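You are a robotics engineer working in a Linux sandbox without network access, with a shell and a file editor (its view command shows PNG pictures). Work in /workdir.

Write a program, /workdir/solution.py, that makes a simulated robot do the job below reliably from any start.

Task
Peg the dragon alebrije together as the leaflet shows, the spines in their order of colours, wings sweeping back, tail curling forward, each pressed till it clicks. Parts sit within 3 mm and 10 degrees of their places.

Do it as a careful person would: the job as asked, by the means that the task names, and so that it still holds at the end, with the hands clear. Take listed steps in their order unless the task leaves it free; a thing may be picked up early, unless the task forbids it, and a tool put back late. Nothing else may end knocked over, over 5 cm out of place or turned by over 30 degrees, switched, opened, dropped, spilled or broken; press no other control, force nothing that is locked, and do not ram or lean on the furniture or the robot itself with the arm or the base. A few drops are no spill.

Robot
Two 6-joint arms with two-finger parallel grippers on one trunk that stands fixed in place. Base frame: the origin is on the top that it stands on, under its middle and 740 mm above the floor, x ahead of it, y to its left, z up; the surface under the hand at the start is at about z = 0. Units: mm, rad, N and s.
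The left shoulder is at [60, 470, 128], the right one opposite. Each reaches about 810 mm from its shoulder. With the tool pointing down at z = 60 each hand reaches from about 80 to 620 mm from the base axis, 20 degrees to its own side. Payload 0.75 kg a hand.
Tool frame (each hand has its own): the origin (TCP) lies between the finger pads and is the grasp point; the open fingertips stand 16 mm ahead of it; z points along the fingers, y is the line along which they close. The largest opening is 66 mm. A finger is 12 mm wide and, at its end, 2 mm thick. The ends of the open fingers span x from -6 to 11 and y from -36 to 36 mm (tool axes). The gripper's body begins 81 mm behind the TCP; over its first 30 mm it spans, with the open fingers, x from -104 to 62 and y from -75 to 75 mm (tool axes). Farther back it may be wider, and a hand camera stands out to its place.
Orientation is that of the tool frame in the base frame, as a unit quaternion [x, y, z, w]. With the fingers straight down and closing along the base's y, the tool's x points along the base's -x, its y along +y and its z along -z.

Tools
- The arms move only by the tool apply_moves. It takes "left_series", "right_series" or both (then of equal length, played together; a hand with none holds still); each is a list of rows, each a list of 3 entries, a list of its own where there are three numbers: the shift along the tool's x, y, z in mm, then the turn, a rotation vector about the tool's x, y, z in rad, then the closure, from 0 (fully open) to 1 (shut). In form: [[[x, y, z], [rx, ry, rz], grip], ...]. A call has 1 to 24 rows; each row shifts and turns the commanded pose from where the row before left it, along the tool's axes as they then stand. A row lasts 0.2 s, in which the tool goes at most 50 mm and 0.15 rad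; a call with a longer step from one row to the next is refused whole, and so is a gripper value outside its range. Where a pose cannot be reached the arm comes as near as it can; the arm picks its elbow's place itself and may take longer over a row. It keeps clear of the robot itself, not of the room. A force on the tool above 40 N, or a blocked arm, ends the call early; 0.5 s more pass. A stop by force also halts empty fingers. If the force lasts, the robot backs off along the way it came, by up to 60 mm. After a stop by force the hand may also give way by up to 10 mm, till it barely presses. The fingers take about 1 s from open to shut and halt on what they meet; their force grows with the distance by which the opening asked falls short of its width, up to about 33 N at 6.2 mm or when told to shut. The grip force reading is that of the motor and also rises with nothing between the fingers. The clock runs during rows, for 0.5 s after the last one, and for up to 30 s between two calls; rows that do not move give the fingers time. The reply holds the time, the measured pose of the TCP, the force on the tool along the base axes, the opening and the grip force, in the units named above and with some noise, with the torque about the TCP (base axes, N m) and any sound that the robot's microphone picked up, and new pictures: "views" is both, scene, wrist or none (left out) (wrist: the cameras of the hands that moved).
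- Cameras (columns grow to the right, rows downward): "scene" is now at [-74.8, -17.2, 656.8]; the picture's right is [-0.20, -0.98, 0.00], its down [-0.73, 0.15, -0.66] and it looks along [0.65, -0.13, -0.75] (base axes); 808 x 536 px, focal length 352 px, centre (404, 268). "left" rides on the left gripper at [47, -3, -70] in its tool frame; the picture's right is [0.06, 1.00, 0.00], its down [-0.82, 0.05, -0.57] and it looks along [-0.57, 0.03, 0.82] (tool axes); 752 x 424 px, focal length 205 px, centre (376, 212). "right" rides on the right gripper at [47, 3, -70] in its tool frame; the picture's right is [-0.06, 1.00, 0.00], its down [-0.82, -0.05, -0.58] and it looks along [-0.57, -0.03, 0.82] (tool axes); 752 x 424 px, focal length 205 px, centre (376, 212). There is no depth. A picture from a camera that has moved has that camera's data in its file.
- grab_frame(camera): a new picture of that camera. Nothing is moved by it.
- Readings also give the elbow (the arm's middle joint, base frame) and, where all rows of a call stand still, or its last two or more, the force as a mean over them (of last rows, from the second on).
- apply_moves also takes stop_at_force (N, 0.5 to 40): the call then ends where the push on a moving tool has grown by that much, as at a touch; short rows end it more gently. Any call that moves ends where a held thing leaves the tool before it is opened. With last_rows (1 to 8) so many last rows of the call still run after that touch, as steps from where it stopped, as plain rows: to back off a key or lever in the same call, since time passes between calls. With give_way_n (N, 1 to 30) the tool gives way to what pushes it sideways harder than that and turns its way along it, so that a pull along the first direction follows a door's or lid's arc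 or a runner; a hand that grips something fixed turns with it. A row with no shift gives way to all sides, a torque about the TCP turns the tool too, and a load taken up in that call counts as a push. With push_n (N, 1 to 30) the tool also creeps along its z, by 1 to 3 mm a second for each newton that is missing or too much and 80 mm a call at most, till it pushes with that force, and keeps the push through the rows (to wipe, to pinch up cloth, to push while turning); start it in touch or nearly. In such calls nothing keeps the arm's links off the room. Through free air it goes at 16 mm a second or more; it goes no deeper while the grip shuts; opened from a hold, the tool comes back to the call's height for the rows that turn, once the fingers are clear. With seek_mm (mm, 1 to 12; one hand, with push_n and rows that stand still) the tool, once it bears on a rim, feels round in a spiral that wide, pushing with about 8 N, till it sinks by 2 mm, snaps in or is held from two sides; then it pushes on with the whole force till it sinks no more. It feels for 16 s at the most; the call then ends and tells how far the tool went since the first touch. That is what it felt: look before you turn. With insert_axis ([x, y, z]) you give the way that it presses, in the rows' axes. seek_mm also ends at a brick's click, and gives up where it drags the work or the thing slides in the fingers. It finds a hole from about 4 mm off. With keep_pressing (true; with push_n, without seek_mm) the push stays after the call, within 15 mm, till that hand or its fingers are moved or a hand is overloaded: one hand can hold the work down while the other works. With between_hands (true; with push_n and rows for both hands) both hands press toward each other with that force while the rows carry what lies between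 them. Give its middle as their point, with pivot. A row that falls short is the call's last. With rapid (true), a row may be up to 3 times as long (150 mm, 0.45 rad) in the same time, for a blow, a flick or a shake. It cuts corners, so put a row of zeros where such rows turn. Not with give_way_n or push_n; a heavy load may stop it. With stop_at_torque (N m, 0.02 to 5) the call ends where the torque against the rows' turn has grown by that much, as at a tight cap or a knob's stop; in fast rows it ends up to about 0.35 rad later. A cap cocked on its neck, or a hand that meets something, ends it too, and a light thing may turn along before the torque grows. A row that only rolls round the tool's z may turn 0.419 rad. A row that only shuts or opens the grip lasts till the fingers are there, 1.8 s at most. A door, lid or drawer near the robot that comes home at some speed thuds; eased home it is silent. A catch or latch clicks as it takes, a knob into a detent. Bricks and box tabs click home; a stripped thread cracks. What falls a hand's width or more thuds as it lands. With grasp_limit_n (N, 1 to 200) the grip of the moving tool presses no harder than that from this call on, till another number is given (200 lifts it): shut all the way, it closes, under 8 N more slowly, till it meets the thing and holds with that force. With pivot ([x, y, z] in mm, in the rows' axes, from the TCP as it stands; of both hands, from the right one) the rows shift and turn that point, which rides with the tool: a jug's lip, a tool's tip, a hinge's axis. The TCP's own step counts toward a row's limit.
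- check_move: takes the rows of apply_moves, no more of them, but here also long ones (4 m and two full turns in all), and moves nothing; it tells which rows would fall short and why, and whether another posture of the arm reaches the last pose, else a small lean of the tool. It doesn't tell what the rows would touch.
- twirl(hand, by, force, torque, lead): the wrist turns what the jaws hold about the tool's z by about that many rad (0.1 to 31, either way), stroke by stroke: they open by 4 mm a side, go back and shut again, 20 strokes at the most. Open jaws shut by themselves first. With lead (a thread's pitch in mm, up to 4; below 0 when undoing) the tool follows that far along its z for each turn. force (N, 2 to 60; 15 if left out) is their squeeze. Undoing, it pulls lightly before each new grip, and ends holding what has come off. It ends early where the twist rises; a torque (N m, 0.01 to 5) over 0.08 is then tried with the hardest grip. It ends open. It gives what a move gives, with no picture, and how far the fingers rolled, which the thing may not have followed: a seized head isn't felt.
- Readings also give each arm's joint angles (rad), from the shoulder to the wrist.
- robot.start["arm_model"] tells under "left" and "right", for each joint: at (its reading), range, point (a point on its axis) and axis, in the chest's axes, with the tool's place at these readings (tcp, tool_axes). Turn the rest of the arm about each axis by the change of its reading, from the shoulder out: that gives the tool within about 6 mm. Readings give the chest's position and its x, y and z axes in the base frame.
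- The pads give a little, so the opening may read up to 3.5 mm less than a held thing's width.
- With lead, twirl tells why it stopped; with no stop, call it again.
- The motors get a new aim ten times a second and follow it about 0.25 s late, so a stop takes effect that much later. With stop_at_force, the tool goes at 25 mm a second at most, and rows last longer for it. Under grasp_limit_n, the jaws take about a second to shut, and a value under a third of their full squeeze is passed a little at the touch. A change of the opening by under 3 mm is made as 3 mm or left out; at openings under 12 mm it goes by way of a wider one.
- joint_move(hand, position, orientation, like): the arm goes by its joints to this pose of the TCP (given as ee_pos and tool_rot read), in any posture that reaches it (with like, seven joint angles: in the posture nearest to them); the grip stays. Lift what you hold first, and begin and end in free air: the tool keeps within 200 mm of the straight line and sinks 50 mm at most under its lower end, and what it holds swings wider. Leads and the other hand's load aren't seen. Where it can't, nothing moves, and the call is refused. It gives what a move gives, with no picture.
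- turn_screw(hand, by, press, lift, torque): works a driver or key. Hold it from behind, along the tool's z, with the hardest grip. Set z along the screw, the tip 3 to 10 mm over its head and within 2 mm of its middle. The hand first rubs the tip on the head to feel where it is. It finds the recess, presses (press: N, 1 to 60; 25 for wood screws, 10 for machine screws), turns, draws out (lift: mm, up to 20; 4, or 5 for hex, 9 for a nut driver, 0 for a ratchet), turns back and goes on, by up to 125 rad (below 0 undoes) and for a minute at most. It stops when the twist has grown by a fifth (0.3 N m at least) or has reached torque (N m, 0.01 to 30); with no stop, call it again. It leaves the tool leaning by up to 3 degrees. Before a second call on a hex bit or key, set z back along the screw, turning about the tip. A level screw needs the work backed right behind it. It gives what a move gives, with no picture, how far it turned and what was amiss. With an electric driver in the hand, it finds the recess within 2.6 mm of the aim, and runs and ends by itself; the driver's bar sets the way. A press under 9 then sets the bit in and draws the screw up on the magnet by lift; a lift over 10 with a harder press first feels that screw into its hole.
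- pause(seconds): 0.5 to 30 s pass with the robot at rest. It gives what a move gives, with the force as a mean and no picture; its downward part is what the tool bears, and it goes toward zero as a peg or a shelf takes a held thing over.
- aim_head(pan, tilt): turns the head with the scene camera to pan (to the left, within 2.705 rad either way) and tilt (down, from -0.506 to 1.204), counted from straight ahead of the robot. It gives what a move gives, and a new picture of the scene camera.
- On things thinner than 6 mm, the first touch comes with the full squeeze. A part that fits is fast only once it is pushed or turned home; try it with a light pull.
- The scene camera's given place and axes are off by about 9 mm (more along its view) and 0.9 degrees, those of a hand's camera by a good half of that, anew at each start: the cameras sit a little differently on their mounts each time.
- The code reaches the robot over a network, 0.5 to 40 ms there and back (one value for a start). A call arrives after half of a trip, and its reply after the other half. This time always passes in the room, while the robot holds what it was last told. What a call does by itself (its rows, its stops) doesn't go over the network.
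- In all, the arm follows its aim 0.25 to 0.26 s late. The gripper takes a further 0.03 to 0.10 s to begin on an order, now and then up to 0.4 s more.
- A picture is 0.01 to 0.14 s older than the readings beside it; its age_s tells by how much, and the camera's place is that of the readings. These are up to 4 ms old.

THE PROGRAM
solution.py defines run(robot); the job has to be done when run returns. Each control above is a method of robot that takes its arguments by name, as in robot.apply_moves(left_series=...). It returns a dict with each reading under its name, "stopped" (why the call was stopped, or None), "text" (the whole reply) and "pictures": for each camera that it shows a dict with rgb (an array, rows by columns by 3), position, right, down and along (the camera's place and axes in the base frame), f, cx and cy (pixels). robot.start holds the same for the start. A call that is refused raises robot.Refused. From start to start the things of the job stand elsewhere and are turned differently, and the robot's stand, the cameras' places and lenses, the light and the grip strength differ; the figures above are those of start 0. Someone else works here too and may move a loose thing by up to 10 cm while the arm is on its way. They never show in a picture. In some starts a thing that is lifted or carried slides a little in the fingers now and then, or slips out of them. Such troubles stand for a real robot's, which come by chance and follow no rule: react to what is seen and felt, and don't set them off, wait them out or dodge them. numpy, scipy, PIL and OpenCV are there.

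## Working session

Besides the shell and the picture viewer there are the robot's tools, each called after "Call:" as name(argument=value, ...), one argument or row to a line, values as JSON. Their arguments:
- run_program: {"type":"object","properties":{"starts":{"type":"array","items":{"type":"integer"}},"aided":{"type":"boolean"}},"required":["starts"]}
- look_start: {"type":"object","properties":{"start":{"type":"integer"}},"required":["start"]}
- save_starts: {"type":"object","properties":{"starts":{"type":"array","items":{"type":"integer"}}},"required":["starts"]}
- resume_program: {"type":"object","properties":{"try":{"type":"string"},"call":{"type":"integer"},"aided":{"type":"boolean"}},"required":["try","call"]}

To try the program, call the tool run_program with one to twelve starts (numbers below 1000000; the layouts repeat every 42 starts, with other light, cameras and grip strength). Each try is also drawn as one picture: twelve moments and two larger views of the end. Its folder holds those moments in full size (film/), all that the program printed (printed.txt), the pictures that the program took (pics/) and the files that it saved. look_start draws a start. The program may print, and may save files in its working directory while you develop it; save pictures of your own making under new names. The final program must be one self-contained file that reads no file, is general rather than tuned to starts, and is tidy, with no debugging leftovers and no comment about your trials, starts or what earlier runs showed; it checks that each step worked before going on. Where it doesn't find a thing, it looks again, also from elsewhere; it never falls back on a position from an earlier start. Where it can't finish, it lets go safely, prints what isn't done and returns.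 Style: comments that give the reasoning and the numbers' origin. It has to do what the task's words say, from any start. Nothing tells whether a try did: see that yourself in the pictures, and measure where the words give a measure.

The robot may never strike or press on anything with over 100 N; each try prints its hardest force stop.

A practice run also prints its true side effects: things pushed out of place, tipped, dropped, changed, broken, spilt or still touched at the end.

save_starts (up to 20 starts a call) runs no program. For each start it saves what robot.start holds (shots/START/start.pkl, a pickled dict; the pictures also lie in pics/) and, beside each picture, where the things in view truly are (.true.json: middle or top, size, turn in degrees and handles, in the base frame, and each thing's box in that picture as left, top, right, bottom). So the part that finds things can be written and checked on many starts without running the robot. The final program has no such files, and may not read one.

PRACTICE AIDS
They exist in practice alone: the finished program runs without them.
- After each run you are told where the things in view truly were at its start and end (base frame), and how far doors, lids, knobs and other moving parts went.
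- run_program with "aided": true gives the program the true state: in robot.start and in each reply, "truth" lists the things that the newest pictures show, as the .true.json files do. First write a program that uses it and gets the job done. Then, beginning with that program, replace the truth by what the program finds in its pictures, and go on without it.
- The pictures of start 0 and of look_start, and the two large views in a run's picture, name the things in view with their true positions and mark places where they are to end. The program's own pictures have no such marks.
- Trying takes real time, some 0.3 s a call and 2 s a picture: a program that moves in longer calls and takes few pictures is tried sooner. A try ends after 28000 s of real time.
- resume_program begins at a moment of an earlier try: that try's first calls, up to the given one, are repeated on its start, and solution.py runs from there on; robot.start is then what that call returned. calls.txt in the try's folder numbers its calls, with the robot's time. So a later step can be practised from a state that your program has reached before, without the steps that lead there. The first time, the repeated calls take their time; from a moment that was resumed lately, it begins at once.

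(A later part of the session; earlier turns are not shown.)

View /workdir/tmp/m.png

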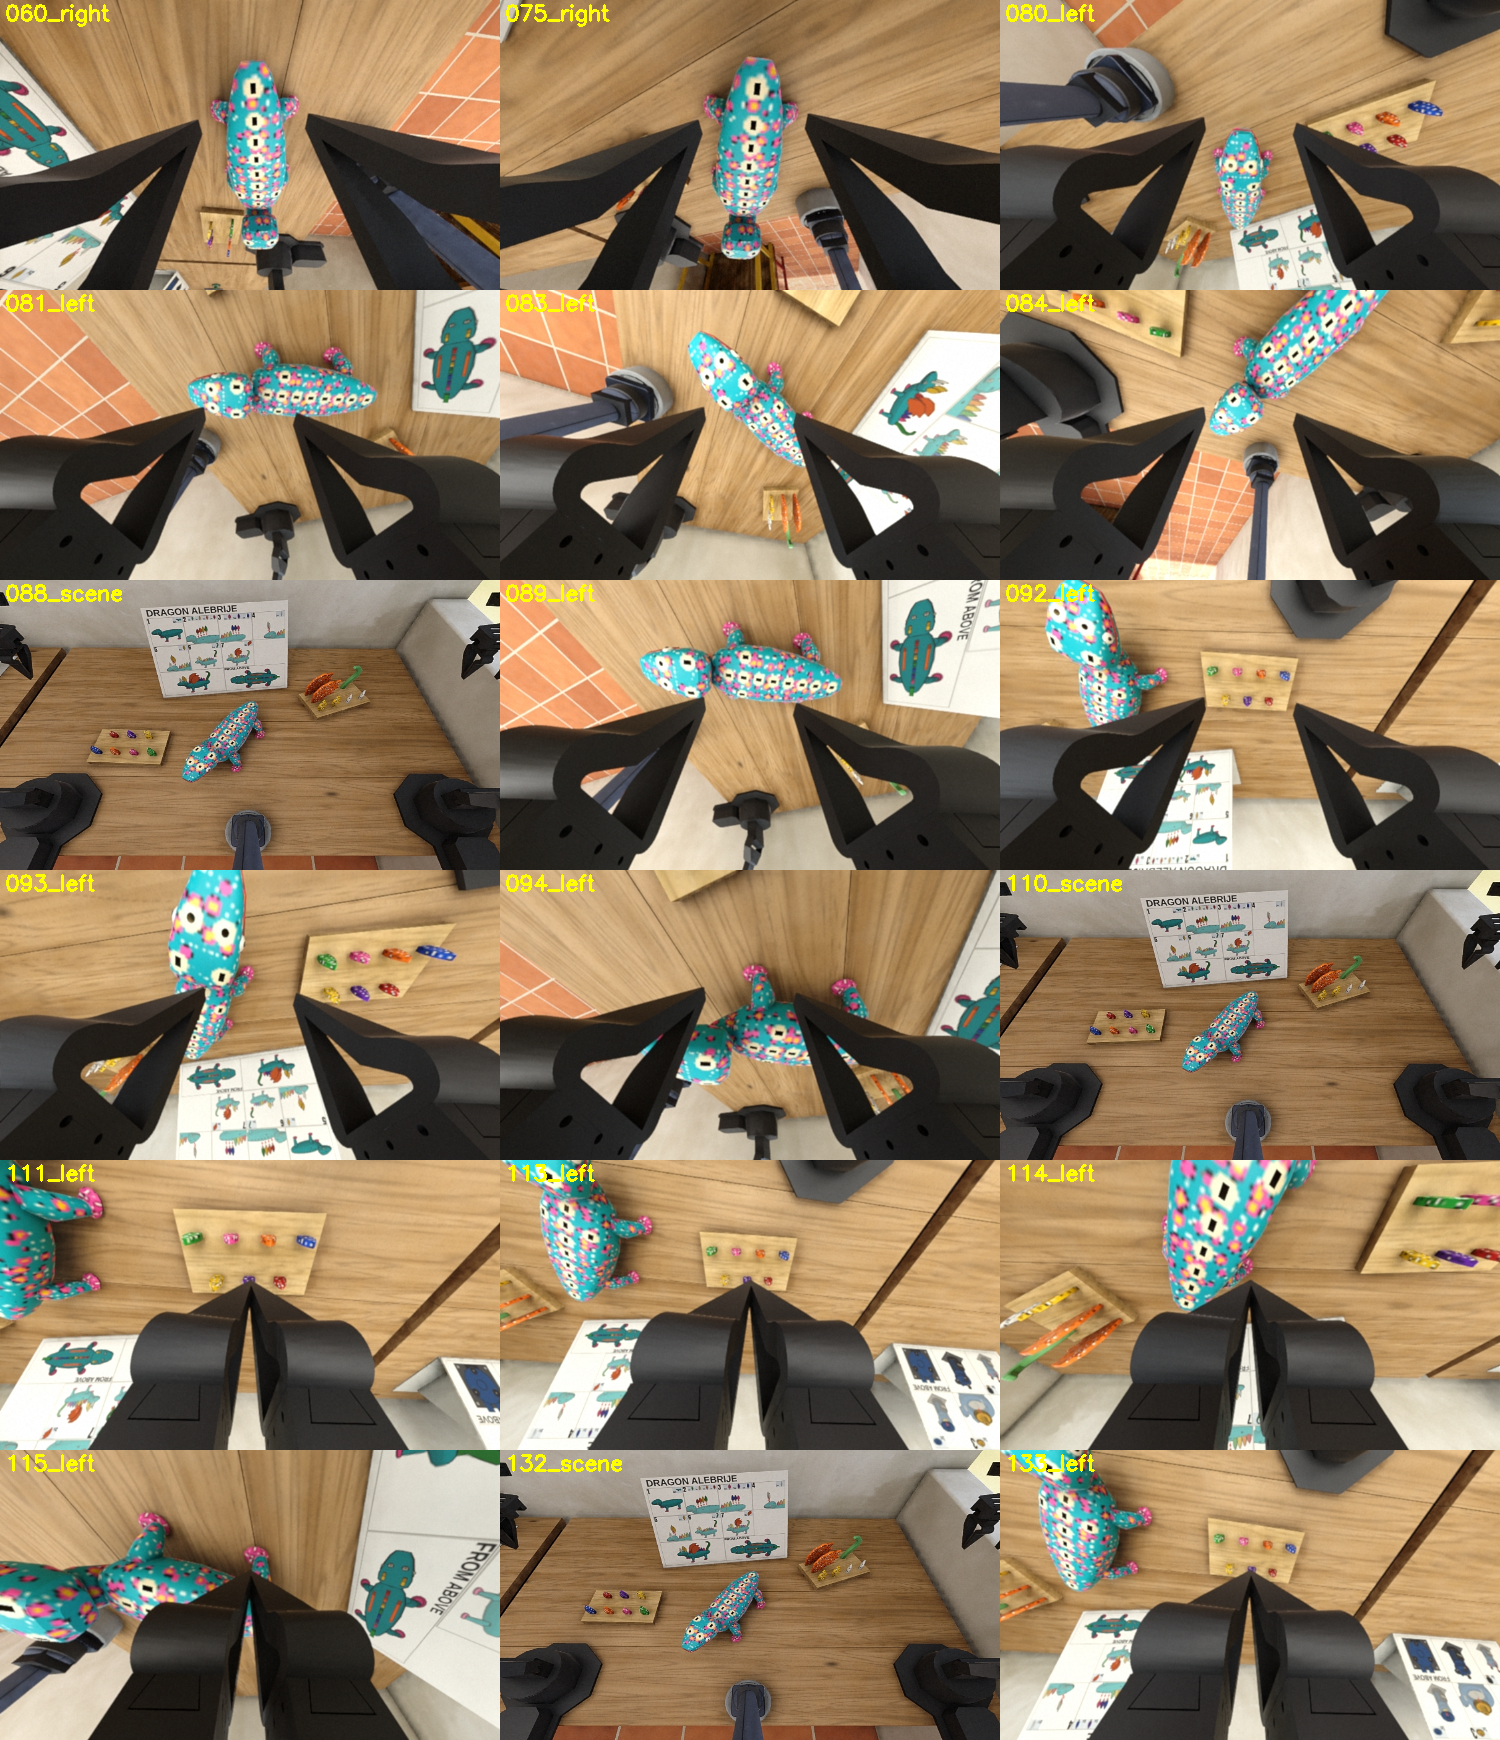

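```bash
cd /workdir && cat > solution.py <<'E'
def run(robot):
    r = robot.start
    print('left', r['left_ee_pos'], 'right', r['right_ee_pos'])
    r = robot.grab_frame(camera='scene')
    for t in r.get('truth', []):
        if 'dragon' in t['name'] or 'board' in t['name'] or 'red' in t['name']:
            print(t['name'], t.get('centre'), t.get('yaw'))
E
sed -n 1,396p src/d_room.py
```

```text
# ---------------------------------------------------------------------------
# The parts. A part's frame lies on its shoulder, z up the peg, x toward the dragon's tail.
# ---------------------------------------------------------------------------

PEG, PEG_WIDTH = 14.0, 8.0  # of every peg, to a millimetre or two


class Part:
    """One part: its socket on the board, its slot in the dragon, its outline (x, z) and how it is taken."""

    def __init__(self, name, colour, hand, socket, slot, outline, thickness, grips, opening, top, lean=0.0, yaw=0.0):
        self.name, self.colour, self.hand, self.socket, self.slot = name, colour, hand, socket, slot
        self.board = hand + " board"
        self.thickness, self.opening, self.top, self.yaw = thickness, opening, top, yaw
        # A grip is (x, z, yaw, pitch); pitch lifts the camera. The pads' middle lies 2.5 mm from the TCP toward it.
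        self.grasps = [shift(x, 0, z) @ turn(z=a) @ turn(y=b) @ DOWN @ shift(-2.5) for x, z, a, b in grips]
        self.lean = lean  # top-heavy parts lean in their loose sockets, about the peg's middle
        corners = np.array([(x, 0, z) for x, z in outline], float)
        self.rim = np.concatenate([np.linspace(a, b, int(np.linalg.norm(b - a) / 0.1), endpoint=False)
                                   for a, b in zip(corners, np.roll(corners, -1, axis=0))])
        self.balls = np.c_[self.rim[::50], np.full(len(self.rim[::50]), thickness / 2)]
        self.balls[:, [0, 2]] += 2.5 * np.sign(self.balls[:, [0, 2]].mean(0) - self.balls[:, [0, 2]])
        self.flat = turn(x=-np.pi / 2) @ shift(*-self.rim.mean(0))  # lying on a face, round the origin
        self.state = "board"  # then "hand", "slot" and, after the click, "home"; after a slip, "lost" or "by its peg"
        self.hold = self.dots = self.peg = None

    def standing(self, board):
        return board @ shift(*self.socket, BOARD[0, 2] - PEG / 2) @ turn(y=self.lean) @ shift(z=PEG / 2) @ turn(z=self.yaw)

    def seated(self, dragon):
        return dragon @ shift(*SLOTS[self.slot]) @ turn(z=self.yaw)

    def by_peg(self, T):
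        """A grasp on the peg's narrow sides, from the face that is up in pose T, the part pointing toward the camera.

        The fingertips stay 3 mm short of the other face, on which the part may be lying.
        """
        side = -np.sign(T[2, 1])
        return frame([[0, side, 0], [0, 0, side], [1, 0, 0]], (0, 0, -8)) @ shift(-2.5, 0, self.thickness / 2 - 19)


SPINE_SOCKETS = [(-50, 30), (-25, -30), (50, 30), (75, -30), (-75, -30), (0, 30), (25, -30)]


def leaflet_steps():
    """The parts in the leaflet's order. Outlines and sockets are measured from hand pictures."""
    def both_sides(half):
        return [(-x, z) for x, z in half] + half[::-1]

    def either_way(x, z, pitch=0.0):
        return (x, z, 0, pitch), (x, z, np.pi, pitch)

    parts = [Part(f"{colour} spine", colour, "left", SPINE_SOCKETS[k], k, both_sides([(8.5, 0), (10.5, 0.3 * h), (7.5, 0.65 * h), (0.1, h)]),
                  8, either_way(0, 23), 24, (0, h))
             for k, (colour, h) in enumerate(zip(HUES, (34, 40, 45, 47, 45, 40, 34)))]
    # The horns stand only 27 mm apart, so the fingers close along the body, with the other horn between them.
    parts += [Part("horn", "white", "right", socket, slot, both_sides([(7, 0), (6.5, 15), (4.3, 32), (1.2, 46)]),
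                   12, [(0, 24, 0, 0)], 26, (0, 46), yaw=np.pi / 2) for socket, slot in (((25, -35), 8), ((75, -35), 7))]
    # Ears, tail and wings are taken high, so that the fingers' wide roots, the palm and the camera stay over all tips.
    parts += [Part("ear", "yellow", "right", socket, slot, both_sides([(7, 0), (12.5, 19), (11.5, 36), (0.1, 55)]),
                   7, either_way(0, 40), 15, (0, 56)) for socket, slot in (((-25, -35), 9), ((-75, -35), 10))]
    tail = [(-8, 0), (-6, 28), (19, 65), (19, 80), (10, 92), (5, 102), (12, 105), (22, 99), (36, 82), (36, 57), (10, 18), (8, 0)]
    tail_grips = (7, 38, 0, 0.05), (7, 38, np.pi, -0.15)  # from behind, the camera has to lean away from the curl
    parts.append(Part("tail", "green", "right", (50, 30), 11, tail, 12, tail_grips, 24, (12, 104), lean=0.052))
    wing = [(-11, 0), (-14, 44), (0, 73), (30, 89), (66, 85), (57, 65), (72, 60), (55, 44), (64, 34), (33, 19), (10, 0)]
    parts += [Part("wing", "orange", "right", socket, slot, wing, 7, either_way(0, 38, 0.05), 17, (7, 82), lean=0.07)
              for socket, slot in (((-75, 45), 13), ((-75, 5), 12))]
    return parts


class Dots:
    """The dark dots on a horn, as its hand sees them. Being round, it shows by nothing else how it is turned."""
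    STEP = 0.025  # rad round the horn, about half a pixel

    def __init__(self, view, pose):
        self.middle = self.unrolled(view, pose)[15:-15, 32:-32]

    def unrolled(self, view, pose):
        z, angle = np.meshgrid(np.arange(0, 34, 0.4), np.pi + self.STEP * np.arange(-50, 51), indexing="ij")
        radius = np.interp(z, (0, 15, 32), (6.7, 6.3, 4.3))
        points = np.stack([radius * np.cos(angle), radius * np.sin(angle), z], -1)
        tone = np.log(view.sample(view.project(points, pose)).sum(2) + 30)
        return cv2.morphologyEx(tone, cv2.MORPH_BLACKHAT, np.ones((15, 1)))

    def spin(self, view, pose):
        """How far the horn is turned about its own axis from a pose; 0 where the dots are not made out."""
        score = cv2.matchTemplate(self.unrolled(view, pose), self.middle, cv2.TM_CCOEFF_NORMED)
        dbg('  dots', score.max(), np.unravel_index(score.argmax(), score.shape))
        return self.STEP * (score.max(0).argmax() - 32) * (score.max() > 0.45)


class Hold:
    """How a part lies between the fingers, followed in the pictures of the hand's own camera.

    Where the grip gives, the part sinks by its weight, and a top-heavy one also swings round the pads.
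    The camera sees it edge on: its ends and dots give directions, and the width of the edge gives distance.
    """

    def __init__(self, part, pose, view):
        self.first = self.pose = pose  # in the tool frame, as is the view
        self.round, self.top_heavy = part.name == "horn", part.lean > 0
        self.dots = Dots(view, pose) if self.round else None
        self.slide = np.zeros(2)  # sunk (mm) and swung (rad)
        self.slides = lattice(np.arange(-1, 14, 0.5), np.arange(0, 0.33, 0.01) if self.top_heavy else [0])
        eye = carry(inv(pose), view.pose[:3, 3]) * [1, 0, 1]
        ray = part.rim - eye
        angle, distance = np.arctan2(ray[:, 0], -ray[:, 2]), np.linalg.norm(ray, axis=1)
        # One row of points a pixel, on the nearest edge, and 12 rows and a millimetre beyond the outline.
        # Of a horn only the middle strip is taken: its flanks look alike however it swings.
        rows = np.rint((angle - angle.min()) * view.f).astype(int)
        depth = np.full(rows.max() + 1, np.inf)
        np.minimum.at(depth, rows, distance)
        beyond = np.pad(np.zeros((len(depth) - 4, 11), bool), ((14, 14), (2, 2)), constant_values=True)
        depth = np.pad(ndimage.minimum_filter1d(depth, 3), 12, mode="edge")
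        angle = angle.min() + (np.arange(len(depth)) - 12) / view.f
        middle = eye + depth[:, None] * np.c_[np.sin(angle), 0 * angle, -np.cos(angle)]
        points = middle[:, None] + np.outer(np.linspace(-1, 1, 15), [0, 1.5 if self.round else part.thickness / 2 + 1, 0])
        # What is nearer than about 25 mm shows black.
        shown = view.holds(view.project(points, pose), 10).all(1) & (carry(inv(view.pose) @ pose, middle)[:, 2] > 25)
        self.points, self.beyond = points[shown], beyond[shown]
        self.pad = carry(inv(pose), [2.5, 0, 14])  # the pads pinch hardest at their tips
        self.reference = view.sample(view.project(self.points, pose), self.likeness(view))

    def likeness(self, view):
        """A map that is 1 on the part's plain paint, in light or shade, and 0 on its dots and most else."""
        uv = view.project(self.points[:, 5:10][~self.beyond[:, 7]], self.pose)
        bright = view.rgb.sum(2)
        tint = cv2.GaussianBlur((view.rgb - bright[..., None] / 3) / (bright[..., None] + 25), (0, 0), 0.8)
        own = np.median(view.sample(uv, tint), axis=(0, 1))
        off = np.linalg.norm(tint - own, axis=2)
        if self.round:  # a white horn takes on the table's tint, so its brightness has to help
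            level = bright / np.median(view.sample(uv, bright))
            return np.float32(np.exp(-(off / 0.045) ** 4) * ramp(level, 2, 1.5) * ramp(level, 0.3, 0.55))
        beside = cv2.morphologyEx(bright, cv2.MORPH_CLOSE, np.ones((13, 1)))
        return np.float32(np.exp(-(off / (0.06 + 0.35 * np.linalg.norm(own))) ** 4) * ramp(bright / (beside + 1), 0.4, 0.9))

    def knock(self):
        """Each pad holds a round part at one point only, so a knock on its peg swings it either way."""
        if self.round:
            self.slides = lattice(self.slide[:1], np.arange(-0.4, 0.4, 0.01))

    def moved(self, slide, roll=0.0):
        return self.first @ shift(*self.pad - [0, 0, slide[0]]) @ turn(roll, slide[1]) @ shift(*-self.pad)

    def follow(self, view):
        """Update the pose from a new picture, if that is plain enough. Returns whether the grip is still of use."""
        like = self.likeness(view)

        def seen(slide, roll):
            return view.sample(view.project(self.points, self.moved(slide, roll)), like)

        def misfit(slide, roll):
            more = seen(slide, roll) - self.reference
            weight = np.where(self.beyond & (more > 0), 0.25, 1)  # something of the same colour may lie behind
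            return np.mean(weight * np.tanh(more / 0.5) ** 2) + 0.003 * np.sum(np.abs(slide - self.slide) / [3, 0.07])

        # The socket held the part a degree or so askew in the first picture; that must not be taken for a swing.
        best = self.slide
        for _ in range(2):
            roll = min(np.arange(-0.03, 0.031, 0.0025), key=lambda roll: misfit(best, roll))
            best = min(self.slides, key=lambda slide: misfit(slide, roll))
        alike = np.corrcoef(seen(best, roll).ravel(), self.reference.ravel())[0, 1]
        self.quality = alike  # dbg(
        if alike > 0.6:
            self.slide, self.pose = best, self.moved(best)
        # A change of light or background alone leaves a likeness of 0.5, or 0.75 on a large part. To undo a
        # swing of over 12 degrees, the hand would have to lean into the parts that are already mounted.
        return alike > 0.67 and self.slide[1] < 0.21 if self.top_heavy else alike > 0.35


class Face:
    """A picture in which a part shows its face: lying on the table, or held up by the other hand."""

    def __init__(self, view, part, known):
        cues = Cues(view)
        own = cues.paper if part.colour == "white" else cues.paint * ramp(cues.hue_off(HUES[part.colour]), 18, 10)
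        own = cv2.morphologyEx(np.float32(own), cv2.MORPH_CLOSE, np.ones((3, 3)))  # over the small dots
        self.view, self.part, self.map = view, part, np.maximum(own, np.float32(0.3 * (1 - cues.lit)))  # fingers hide it
        ahead = carry(inv(view.pose), known[:, :3])[:, 2]
        for (u, v), radius in zip(view.project(known[ahead > 30, :3]), view.f * (known[:, 3] / ahead)[ahead > 30]):
            cv2.circle(self.map, (int(u), int(v)), int(radius), 0, -1)  # the known things bear the same colours
        self.map = cv2.GaussianBlur(self.map, (0, 0), 1)
        self.rim = part.rim[::15]
        along = np.roll(self.rim, -1, 0) - np.roll(self.rim, 1, 0)
        self.outward = np.cross(along, [0, 1, 0]) / np.linalg.norm(along, axis=1, keepdims=True)

    def find(self, plane, within, swing=np.pi):
        """Rating and rough pose of the part in a plane, so many mm and rad from lying as in Part.flat.

        Where any turn is allowed, either face may be up.
        """
        found = []
        for lying in [self.part.flat, turn(x=np.pi) @ self.part.flat][:1 + (swing == np.pi)]:
            layers = [(self.map, 0, carry(lying, np.concatenate([self.rim + d * self.outward for d in offsets]))[:, :2], weight)
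                      for offsets, weight in (((-2, -5), 1), ((3, 7), -1))]
            rating, T = search(self.view, layers, np.eye(4), within, swing, np.clip(within / 50, 1.5, 4), plane)
            found.append((rating, plane @ T @ lying))
        return max(found, key=lambda pair: pair[0])

    def rating(self, T):
        """How much more of the colour lies just inside the outline than just outside it."""
        eye = carry(inv(T), self.view.pose[:3, 3])
        # Where the narrow side shows, the outline is that of the far face.
        near = np.sign(eye[1]) * np.tanh(-np.sum(self.outward * (eye - self.rim), axis=1) / 5)
        edge = self.rim + np.outer(near, [0, self.part.thickness / 2, 0])
        uv = self.view.project(edge[:, None] + np.array([-3, -1, 1, 3])[:, None] * self.outward[:, None], T)
        return np.mean(self.view.sample(uv, self.map) @ [0.5, 0.5, -0.5, -0.5] * self.view.holds(uv).all(1))


def hull(faces, around):
    """The points of a 3 mm grid, over the table and near a place, that show the part's colour in all pictures."""
    points = np.mgrid[-75:76:3, -75:76:3, 2:110:3].reshape(3, 51, -1).transpose(1, 2, 0) + [*around[:2], 0]
    pixels = [face.view.project(points) for face in faces]
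    return points[np.all([(face.view.sample(uv, face.map) > 0.5) & face.view.holds(uv) for face, uv in zip(faces, pixels)], axis=0)]


def fit_faces(faces, plane, within, heights, swing=np.pi):
    """Pose of a part that lies at one of some heights over a plane, from the last picture and then from all."""
    def rating(T):
        return np.mean([face.rating(T) for face in faces])

    T = max((faces[-1].find(plane @ shift(z=height), within, swing)[1] for height in heights), key=rating)
    spread = np.array([4, 4, 4, 0.1, 0.1, 0.1])

    def misfit(v):
        sunk = max(faces[0].part.thickness / 2 - 1 - carry(T @ from6(v * spread), faces[0].rim)[:, 2].min(), 0)  # into the table
        return 0.005 * v @ v + 0.05 * sunk - rating(T @ from6(v * spread))

    best = minimize(misfit, np.zeros(6), method="Nelder-Mead",
                    options={"initial_simplex": np.r_[np.zeros((1, 6)), np.eye(6)], "xatol": 0.02})
    T = T @ from6(best.x * spread)
    dbg('  faces', [round(float(face.rating(T)), 2) for face in faces], best.x * spread)
    if rating(T) < 0.25:
        raise Trouble(f"the {faces[0].part.name} is not made out")
    return T


# ---------------------------------------------------------------------------
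# The room, as balls (x, y, z, radius), and the hand, as boxes
# ---------------------------------------------------------------------------


def placed(T, balls):
    return np.c_[carry(T, balls[:, :3]), balls[:, 3]]


def string_of_balls(a, b, radius):
    count = int(np.linalg.norm(np.subtract(b, a)) / (0.7 * radius)) + 2
    return np.c_[np.linspace(a, b, count), np.full(count, radius)]


DRAGON = np.array([[x, 0, ridge - width + 3, width] for x, width, ridge in SECTIONS]
                  + [[x, y, z, r] for x in (-35, 100) for side in (-1, 1) for y, z, r in ((54 * side, 8, 18), (42 * side, 35, 16))])
BOARD_BALLS = np.c_[lattice(np.linspace(-91, 91, 14), np.linspace(-51, 51, 8)), np.full((112, 2), 9.0)]
# The sheet is 420 mm wide and 265 mm high and leans back by a quarter of that.
LEAFLET = np.array([[x, 0.25 * z + 10, z, 14] for x, z in lattice(np.linspace(-200, 200, 23), np.linspace(10, 255, 15))]
                   + [[x, y, 20, 20] for x, y in lattice((-190, 190), range(30, 190, 25))])
POLE = np.r_[string_of_balls((0, 0, 30), (-70, 0, 600), 30), [[0, 0, 0, 55]]]
# From side views of the hand, in its frame: x from and to, half width in y (beyond the opening, for the first two), z.
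HAND = np.array([[-14, 14, 13, -5, 18], [-33, 33, 25, -70, -5], [-26, 26, 78, -100, -68], [24, 76, 24, -110, -58],
                 [-118, -25, 36, -135, -86], [-42, 42, 42, -235, -95]], float)


def from_hand(T, points, opening):
    width = HAND[:, 2] + opening / 2 * (np.arange(len(HAND)) < 2)
    low, high = np.c_[HAND[:, 0], -width, HAND[:, 3]], np.c_[HAND[:, 1], width, HAND[:, 4]]
    p = carry(inv(T), points)[:, None]
    return np.linalg.norm(p - np.clip(p, low, high), axis=2).min(1)


def foot_clearance(arm, T, opening):
    """The robot keeps the hand out of a dome round the arm's own foot; its size is what check_move tells."""
    return from_hand(T, [[*arm.shoulder[:2], 9]], opening)[0] - 121


def clearance(arm, T, balls, opening=30.0):
    """Least distance (mm) from the hand at a pose, and from its arm, to the balls."""
    distance, joints = from_hand(T, balls[:, :3], opening), arm.links(T)
    for a, b in zip(joints, joints[1:]):
        share = np.clip((balls[:, :3] - a) @ (b - a) / ((b - a) @ (b - a)), 0, 1)
        distance = np.minimum(distance, np.linalg.norm(balls[:, :3] - a - share[:, None] * (b - a), axis=1) - 40)
    return (distance - balls[:, 3]).min()


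def room_at(arm, T, balls):
    """Clearance, with the room that the joints have left counted in at 150 mm a radian."""
    return min(clearance(arm, T, balls), 150 * arm.slack(T))


def arm_balls(arm, T):
    shoulder, elbow, wrist = arm.links(T)
    hand = np.r_[string_of_balls((0, 0, -35), (0, 0, -200), 48), string_of_balls((0, -55, -85), (0, 55, -85), 28),
                 string_of_balls((50, 0, -85), (-85, 0, -110), 36)]
    return np.r_[placed(T, hand), string_of_balls(shoulder, elbow, 45), string_of_balls(elbow, wrist, 42)]


# Where the body is narrow enough for the fingers: the rump and the snout, with the camera on the outer side.
RUMP, SNOUT = shift(132, 0, 62) @ turn(z=np.pi) @ DOWN, shift(-139, 0, 96) @ DOWN
SNOUT_LEANING = shift(-143, 0, 96) @ turn(y=-0.3) @ DOWN  # away from the horns
BACK = shift(136, 0, 94) @ turn(z=np.pi) @ DOWN  # the fingertips on top of the rump, beside the tail's slot


def fork(grasp):
    """The opening that just nips an end with the pads' leading edges. Shut fingers would squeeze it out like a pip."""
    return 2 * np.interp(grasp[0, 3] - 6 * np.sign(grasp[0, 3]), *SECTIONS[:, :2].T) - 3.5


def axle(grasp):
    """The x about which the dragon turns when an end is moved sideways.

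    Its feet rub round x = 25, some 85 mm from there on average; that puts the pivot beyond this middle.
    """
    return 25 - 85 ** 2 / (grasp[0, 3] - 25)


def plan_slide(start, low, tall, holds, wanted, fault):
    """Cheapest way to slide the dragon to a good place, as a list of ((arm, grasp), poses); None if there is none.

    Both ends taper, so a pinch there neither pulls nor twists: the dragon is steered like a wheelbarrow.
    The body has to keep off the low balls, the hand off the tall ones. wanted(poses) gives a
    rough extra cost of ending at many places at once; fault(pose) adds what only a slow test shows.
    """
    cell, origin = np.array([12, 12, 2 * np.pi / 48]), (24, 30, 0)
    first = np.array([start[0, 3], start[1, 3], yaw_of(start)])
    grid = on_table(*np.moveaxis((np.moveaxis(np.indices((49, 61, 48)), 0, -1) - origin) * cell + first, -1, 0))
    floor = lattice(range(-200, 800, 5), range(-700, 700, 5))

    def spot(p):
        return np.moveaxis(grid[..., :2, :2] @ p[:2] + grid[..., :2, 3], -1, 0)

    def distance_map(balls):
        room = np.full(len(floor), np.inf)
        for ball in balls:
            room = np.minimum(room, np.hypot(*(floor - ball[:2]).T) - ball[3])
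        return lambda u, v: ndimage.map_coordinates(room.reshape(280, 200), [v / 5 + 140, u / 5 + 40], order=1)

    to_low, to_tall = distance_map(low), distance_map(tall)
    # The table's front edge lies just behind the pole.
    room = np.min([np.minimum(to_low(*spot(ball)), spot(ball)[0] + 10) - ball[3] for ball in DRAGON], axis=0)
    toll = np.where(room > min(8, room[origin] - 5), 1 + np.maximum(35 - room, 0) / 6, np.inf)
    toll[[0, -1]] = toll[:, [0, -1]] = np.inf
    tolls = []
    for arm, grasp in holds:
        below, beside = to_low(*spot(grasp[:2, 3])), to_tall(*spot(carry(grasp, [0, 0, -90])))
        free = (arm.slack(grid @ grasp) > 0.1) & (arm.slack(grid @ shift(z=50) @ grasp) > 0)
        free &= np.hypot(*(spot(grasp[:2, 3]).T - arm.shoulder[:2]).T) > 200
        # The fingers stay above the boards, and the hand reaches 78 mm to the side.
        free &= (below > min(45, below[origin] - 5)) & (beside > np.clip(beside[origin] - 5, 60, 88))
        tolls.append(np.where(free, toll, np.inf))
    tolls, pivots = np.array(tolls), np.array([axle(grasp) for _, grasp in holds])

    # A search in waves that keeps the cheapest arrival in each cell. Rows are x, y, yaw, hold, cost, parent.
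    # Costs are in mm of sliding: a step of yaw swings the hand by 25 mm, and a new grip counts as 200.
    def key_of(rows):
        index = np.rint([rows[:, 3], *((rows[:, :3] - first) / cell + origin).T]).astype(int)
        return np.ravel_multi_index(index, tolls.shape, ("clip", "clip", "clip", "wrap"))

    nodes, best = np.zeros((0, 6)), np.full(tolls.size, np.inf)
    wave, lengths = np.array([[*first, k, 0, -1] for k in range(len(holds))]), 1.0
    while len(wave):
        key = key_of(wave)
        wave[:, 4] += lengths * tolls.ravel()[key]
        order = np.argsort(wave[:, 4])
        order = order[np.unique(key[order], return_index=True)[1]]
        order = order[wave[order, 4] < np.minimum(best[key[order]] - 5, 2500)]
        best[key[order]] = wave[order, 4]
        x, y, yaw, hold, cost = wave[order, :5].T
        parent, pivot = len(nodes) + np.arange(len(order)), pivots[hold.astype(int)]
        nodes = np.r_[nodes, wave[order]]
        wave, lengths = [np.c_[x, y, yaw, 0 * x + k, cost + 200, parent] for k in range(len(holds))], [1] * len(holds)
        for push, turned in ((3, 1), (3, -1), (20, 0), (20, 1), (20, -1)):  # some push keeps the end in the fork
            new = yaw + turned * cell[2]
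            way = pivot * (np.exp(1j * yaw) - np.exp(1j * new)) + np.sign(pivot) * push * np.exp(0.5j * (yaw + new))
            wave.append(np.c_[x + way.real, y + way.imag, new, hold, cost, parent])
            lengths.append(np.hypot(push, 25 * turned))
        wave, lengths = np.concatenate(wave), np.repeat(lengths, len(order))
    total = nodes[:, 4] + wanted(on_table(*nodes[:, :3].T)) + 12 * (tolls.ravel()[key_of(nodes)] - 1)
    order = np.argsort(total)
    order = order[np.sort(np.unique(key_of(nodes[order]) % toll.size, return_index=True)[1])]
    least, last = np.inf, None
    for candidate in order[:1500]:
        if total[candidate] >= least:
            break
        exact = total[candidate] + fault(on_table(*nodes[candidate, :3]))
        if exact < least:
            least, last = exact, candidate
    if last is None:
        return None
    legs = []
    while nodes[last, 5] >= 0:
        node, last = nodes[last], int(nodes[last, 5])
        if node[3] == nodes[last, 3]:
            if not legs or legs[0][0] is not holds[int(node[3])]:
                legs.insert(0, (holds[int(node[3])], []))
            legs[0][1].insert(0, on_table(*node[:3]))
    return legs
```

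Call:
resume_program(
  try="079_start1051",
  call=61,
  aided=true,
)

```text
start 1051: the program ran to its end; ended at 149 s after 1 calls; force stops 0; side effects: none; picture: runs/080_start1051/film.png
truly, at the start (base frame, mm): dragon body middle [179.0, 27.0, 62.0], turned -81.0 degrees; red spine middle [268.0, 387.0, 28.0], turned -92.0 degrees; orange spine middle [207.0, 364.0, 31.0], turned -92.0 degrees; yellow spine middle [265.0, 287.0, 34.0], turned -92.0 degrees; green spine middle [204.0, 264.0, 35.0], turned -92.0 degrees; blue spine middle [209.0, 414.0, 34.0], turned -92.0 degrees; purple spine middle [266.0, 337.0, 31.0], turned -92.0 degrees; pink spine middle [205.0, 314.0, 28.0], turned -92.0 degrees; white horn middle [434.0, -317.0, 34.0], turned -68.0 degrees; yellow ear middle [396.0, -225.0, 39.0], turned -68.0 degrees; orange wing middle [445.0, -240.0, 56.0], turned -68.0 degrees; white horn middle [453.0, -364.0, 34.0], turned -68.0 degrees; yellow ear middle [415.0, -271.0, 39.0], turned -68.0 degrees; orange wing middle [482.0, -224.0, 56.0], turned -68.0 degrees; green tail middle [510.0, -332.0, 63.0], turned -68.0 degrees; wing drying board middle [457.0, -281.0, 9.0], turned -68.0 degrees
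truly, at the end (base frame, mm): dragon body middle [195.0, 98.0, 62.0], turned -29.0 degrees; red spine middle [284.0, 381.0, 28.0], turned -92.0 degrees; orange spine middle [223.0, 359.0, 31.0], turned -92.0 degrees; yellow spine middle [280.0, 281.0, 34.0], turned -93.0 degrees; green spine middle [218.0, 259.0, 35.0], turned -92.0 degrees; blue spine middle [225.0, 408.0, 34.0], turned -92.0 degrees; purple spine middle [282.0, 331.0, 31.0], turned -92.0 degrees; pink spine middle [221.0, 309.0, 28.0], turned -93.0 degrees; white horn middle [434.0, -317.0, 34.0], turned -68.0 degrees; yellow ear middle [396.0, -225.0, 39.0], turned -68.0 degrees; orange wing middle [445.0, -240.0, 56.0], turned -68.0 degrees; white horn middle [453.0, -364.0, 34.0], turned -68.0 degrees; yellow ear middle [415.0, -271.0, 39.0], turned -68.0 degrees; orange wing middle [482.0, -224.0, 56.0], turned -68.0 degrees; green tail middle [510.0, -332.0, 63.0], turned -68.0 degrees; spine drying board middle [252.0, 332.0, 9.0], turned -92.0 degrees
left [294.2, 474.8, 294.1] right [294.8, -468.0, 294.0]
dragon body [195.0, 98.0, 62.0] -29.0
red spine [284.0, 381.0, 28.0] -92.0
spine drying board [252.0, 332.0, 9.0] -92.0
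```

Call:
resume_program(
  try="079_start1051",
  call=77,
  aided=true,
)

```text
start 1051: the program ran to its end; ended at 212 s after 1 calls; force stops 0; side effects: dragon spine6 is still touched; picture: runs/081_start1051/film.png
truly, at the start (base frame, mm): dragon body middle [179.0, 27.0, 62.0], turned -81.0 degrees; red spine middle [268.0, 387.0, 28.0], turned -92.0 degrees; orange spine middle [207.0, 364.0, 31.0], turned -92.0 degrees; yellow spine middle [265.0, 287.0, 34.0], turned -92.0 degrees; green spine middle [204.0, 264.0, 35.0], turned -92.0 degrees; blue spine middle [209.0, 414.0, 34.0], turned -92.0 degrees; purple spine middle [266.0, 337.0, 31.0], turned -92.0 degrees; pink spine middle [205.0, 314.0, 28.0], turned -92.0 degrees; white horn middle [434.0, -317.0, 34.0], turned -68.0 degrees; yellow ear middle [396.0, -225.0, 39.0], turned -68.0 degrees; orange wing middle [445.0, -240.0, 56.0], turned -68.0 degrees; white horn middle [453.0, -364.0, 34.0], turned -68.0 degrees; yellow ear middle [415.0, -271.0, 39.0], turned -68.0 degrees; orange wing middle [482.0, -224.0, 56.0], turned -68.0 degrees; green tail middle [510.0, -332.0, 63.0], turned -68.0 degrees; wing drying board middle [457.0, -281.0, 9.0], turned -68.0 degrees
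truly, at the end (base frame, mm): dragon body middle [251.0, 60.0, 62.0], turned -29.0 degrees; red spine middle [284.0, 381.0, 28.0], turned -92.0 degrees; orange spine middle [223.0, 359.0, 31.0], turned -92.0 degrees; yellow spine middle [280.0, 281.0, 34.0], turned -93.0 degrees; green spine middle [218.0, 259.0, 35.0], turned -92.0 degrees; blue spine middle [225.0, 408.0, 34.0], turned -92.0 degrees; purple spine middle [282.0, 331.0, 31.0], turned -92.0 degrees; pink spine middle [220.0, 309.0, 28.0], turned -92.0 degrees; white horn middle [434.0, -317.0, 34.0], turned -68.0 degrees; yellow ear middle [396.0, -225.0, 39.0], turned -68.0 degrees; orange wing middle [445.0, -240.0, 56.0], turned -68.0 degrees; white horn middle [453.0, -364.0, 34.0], turned -68.0 degrees; yellow ear middle [415.0, -271.0, 39.0], turned -68.0 degrees; orange wing middle [482.0, -224.0, 56.0], turned -68.0 degrees; green tail middle [510.0, -332.0, 63.0], turned -68.0 degrees; spine drying board middle [252.0, 332.0, 9.0], turned -92.0 degrees
left [232.8, 155.8, 25.4] right [293.4, -468.3, 296.3]
dragon body [251.0, 60.0, 62.0] -29.0
red spine [284.0, 381.0, 28.0] -92.0
spine drying board [252.0, 332.0, 9.0] -92.0
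```

Call:
resume_program(
  try="079_start1051",
  call=83,
  aided=true,
)

```text
start 1051: the program ran to its end; ended at 222 s after 1 calls; force stops 0; side effects: none; picture: runs/082_start1051/film.png
truly, at the start (base frame, mm): dragon body middle [179.0, 27.0, 62.0], turned -81.0 degrees; red spine middle [268.0, 387.0, 28.0], turned -92.0 degrees; orange spine middle [207.0, 364.0, 31.0], turned -92.0 degrees; yellow spine middle [265.0, 287.0, 34.0], turned -92.0 degrees; green spine middle [204.0, 264.0, 35.0], turned -92.0 degrees; blue spine middle [209.0, 414.0, 34.0], turned -92.0 degrees; purple spine middle [266.0, 337.0, 31.0], turned -92.0 degrees; pink spine middle [205.0, 314.0, 28.0], turned -92.0 degrees; white horn middle [434.0, -317.0, 34.0], turned -68.0 degrees; yellow ear middle [396.0, -225.0, 39.0], turned -68.0 degrees; orange wing middle [445.0, -240.0, 56.0], turned -68.0 degrees; white horn middle [453.0, -364.0, 34.0], turned -68.0 degrees; yellow ear middle [415.0, -271.0, 39.0], turned -68.0 degrees; orange wing middle [482.0, -224.0, 56.0], turned -68.0 degrees; green tail middle [510.0, -332.0, 63.0], turned -68.0 degrees; wing drying board middle [457.0, -281.0, 9.0], turned -68.0 degrees
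truly, at the end (base frame, mm): dragon body middle [251.0, 60.0, 62.0], turned -29.0 degrees; red spine middle [318.0, 400.0, 28.0], turned -87.0 degrees; orange spine middle [260.0, 372.0, 31.0], turned -87.0 degrees; yellow spine middle [324.0, 301.0, 34.0], turned -87.0 degrees; green spine middle [265.0, 273.0, 35.0], turned -87.0 degrees; blue spine middle [257.0, 422.0, 34.0], turned -87.0 degrees; purple spine middle [322.0, 351.0, 31.0], turned -87.0 degrees; pink spine middle [262.0, 322.0, 28.0], turned -87.0 degrees; white horn middle [434.0, -317.0, 34.0], turned -68.0 degrees; yellow ear middle [396.0, -225.0, 39.0], turned -68.0 degrees; orange wing middle [445.0, -240.0, 56.0], turned -68.0 degrees; white horn middle [453.0, -364.0, 34.0], turned -68.0 degrees; yellow ear middle [415.0, -271.0, 39.0], turned -68.0 degrees; orange wing middle [482.0, -224.0, 56.0], turned -68.0 degrees; green tail middle [510.0, -332.0, 63.0], turned -68.0 degrees; spine drying board middle [292.0, 349.0, 9.0], turned -87.0 degrees
left [303.4, 199.0, 85.4] right [293.4, -468.3, 296.4]
dragon body [251.0, 60.0, 62.0] -29.0
red spine [318.0, 400.0, 28.0] -87.0
spine drying board [292.0, 349.0, 9.0] -87.0
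```

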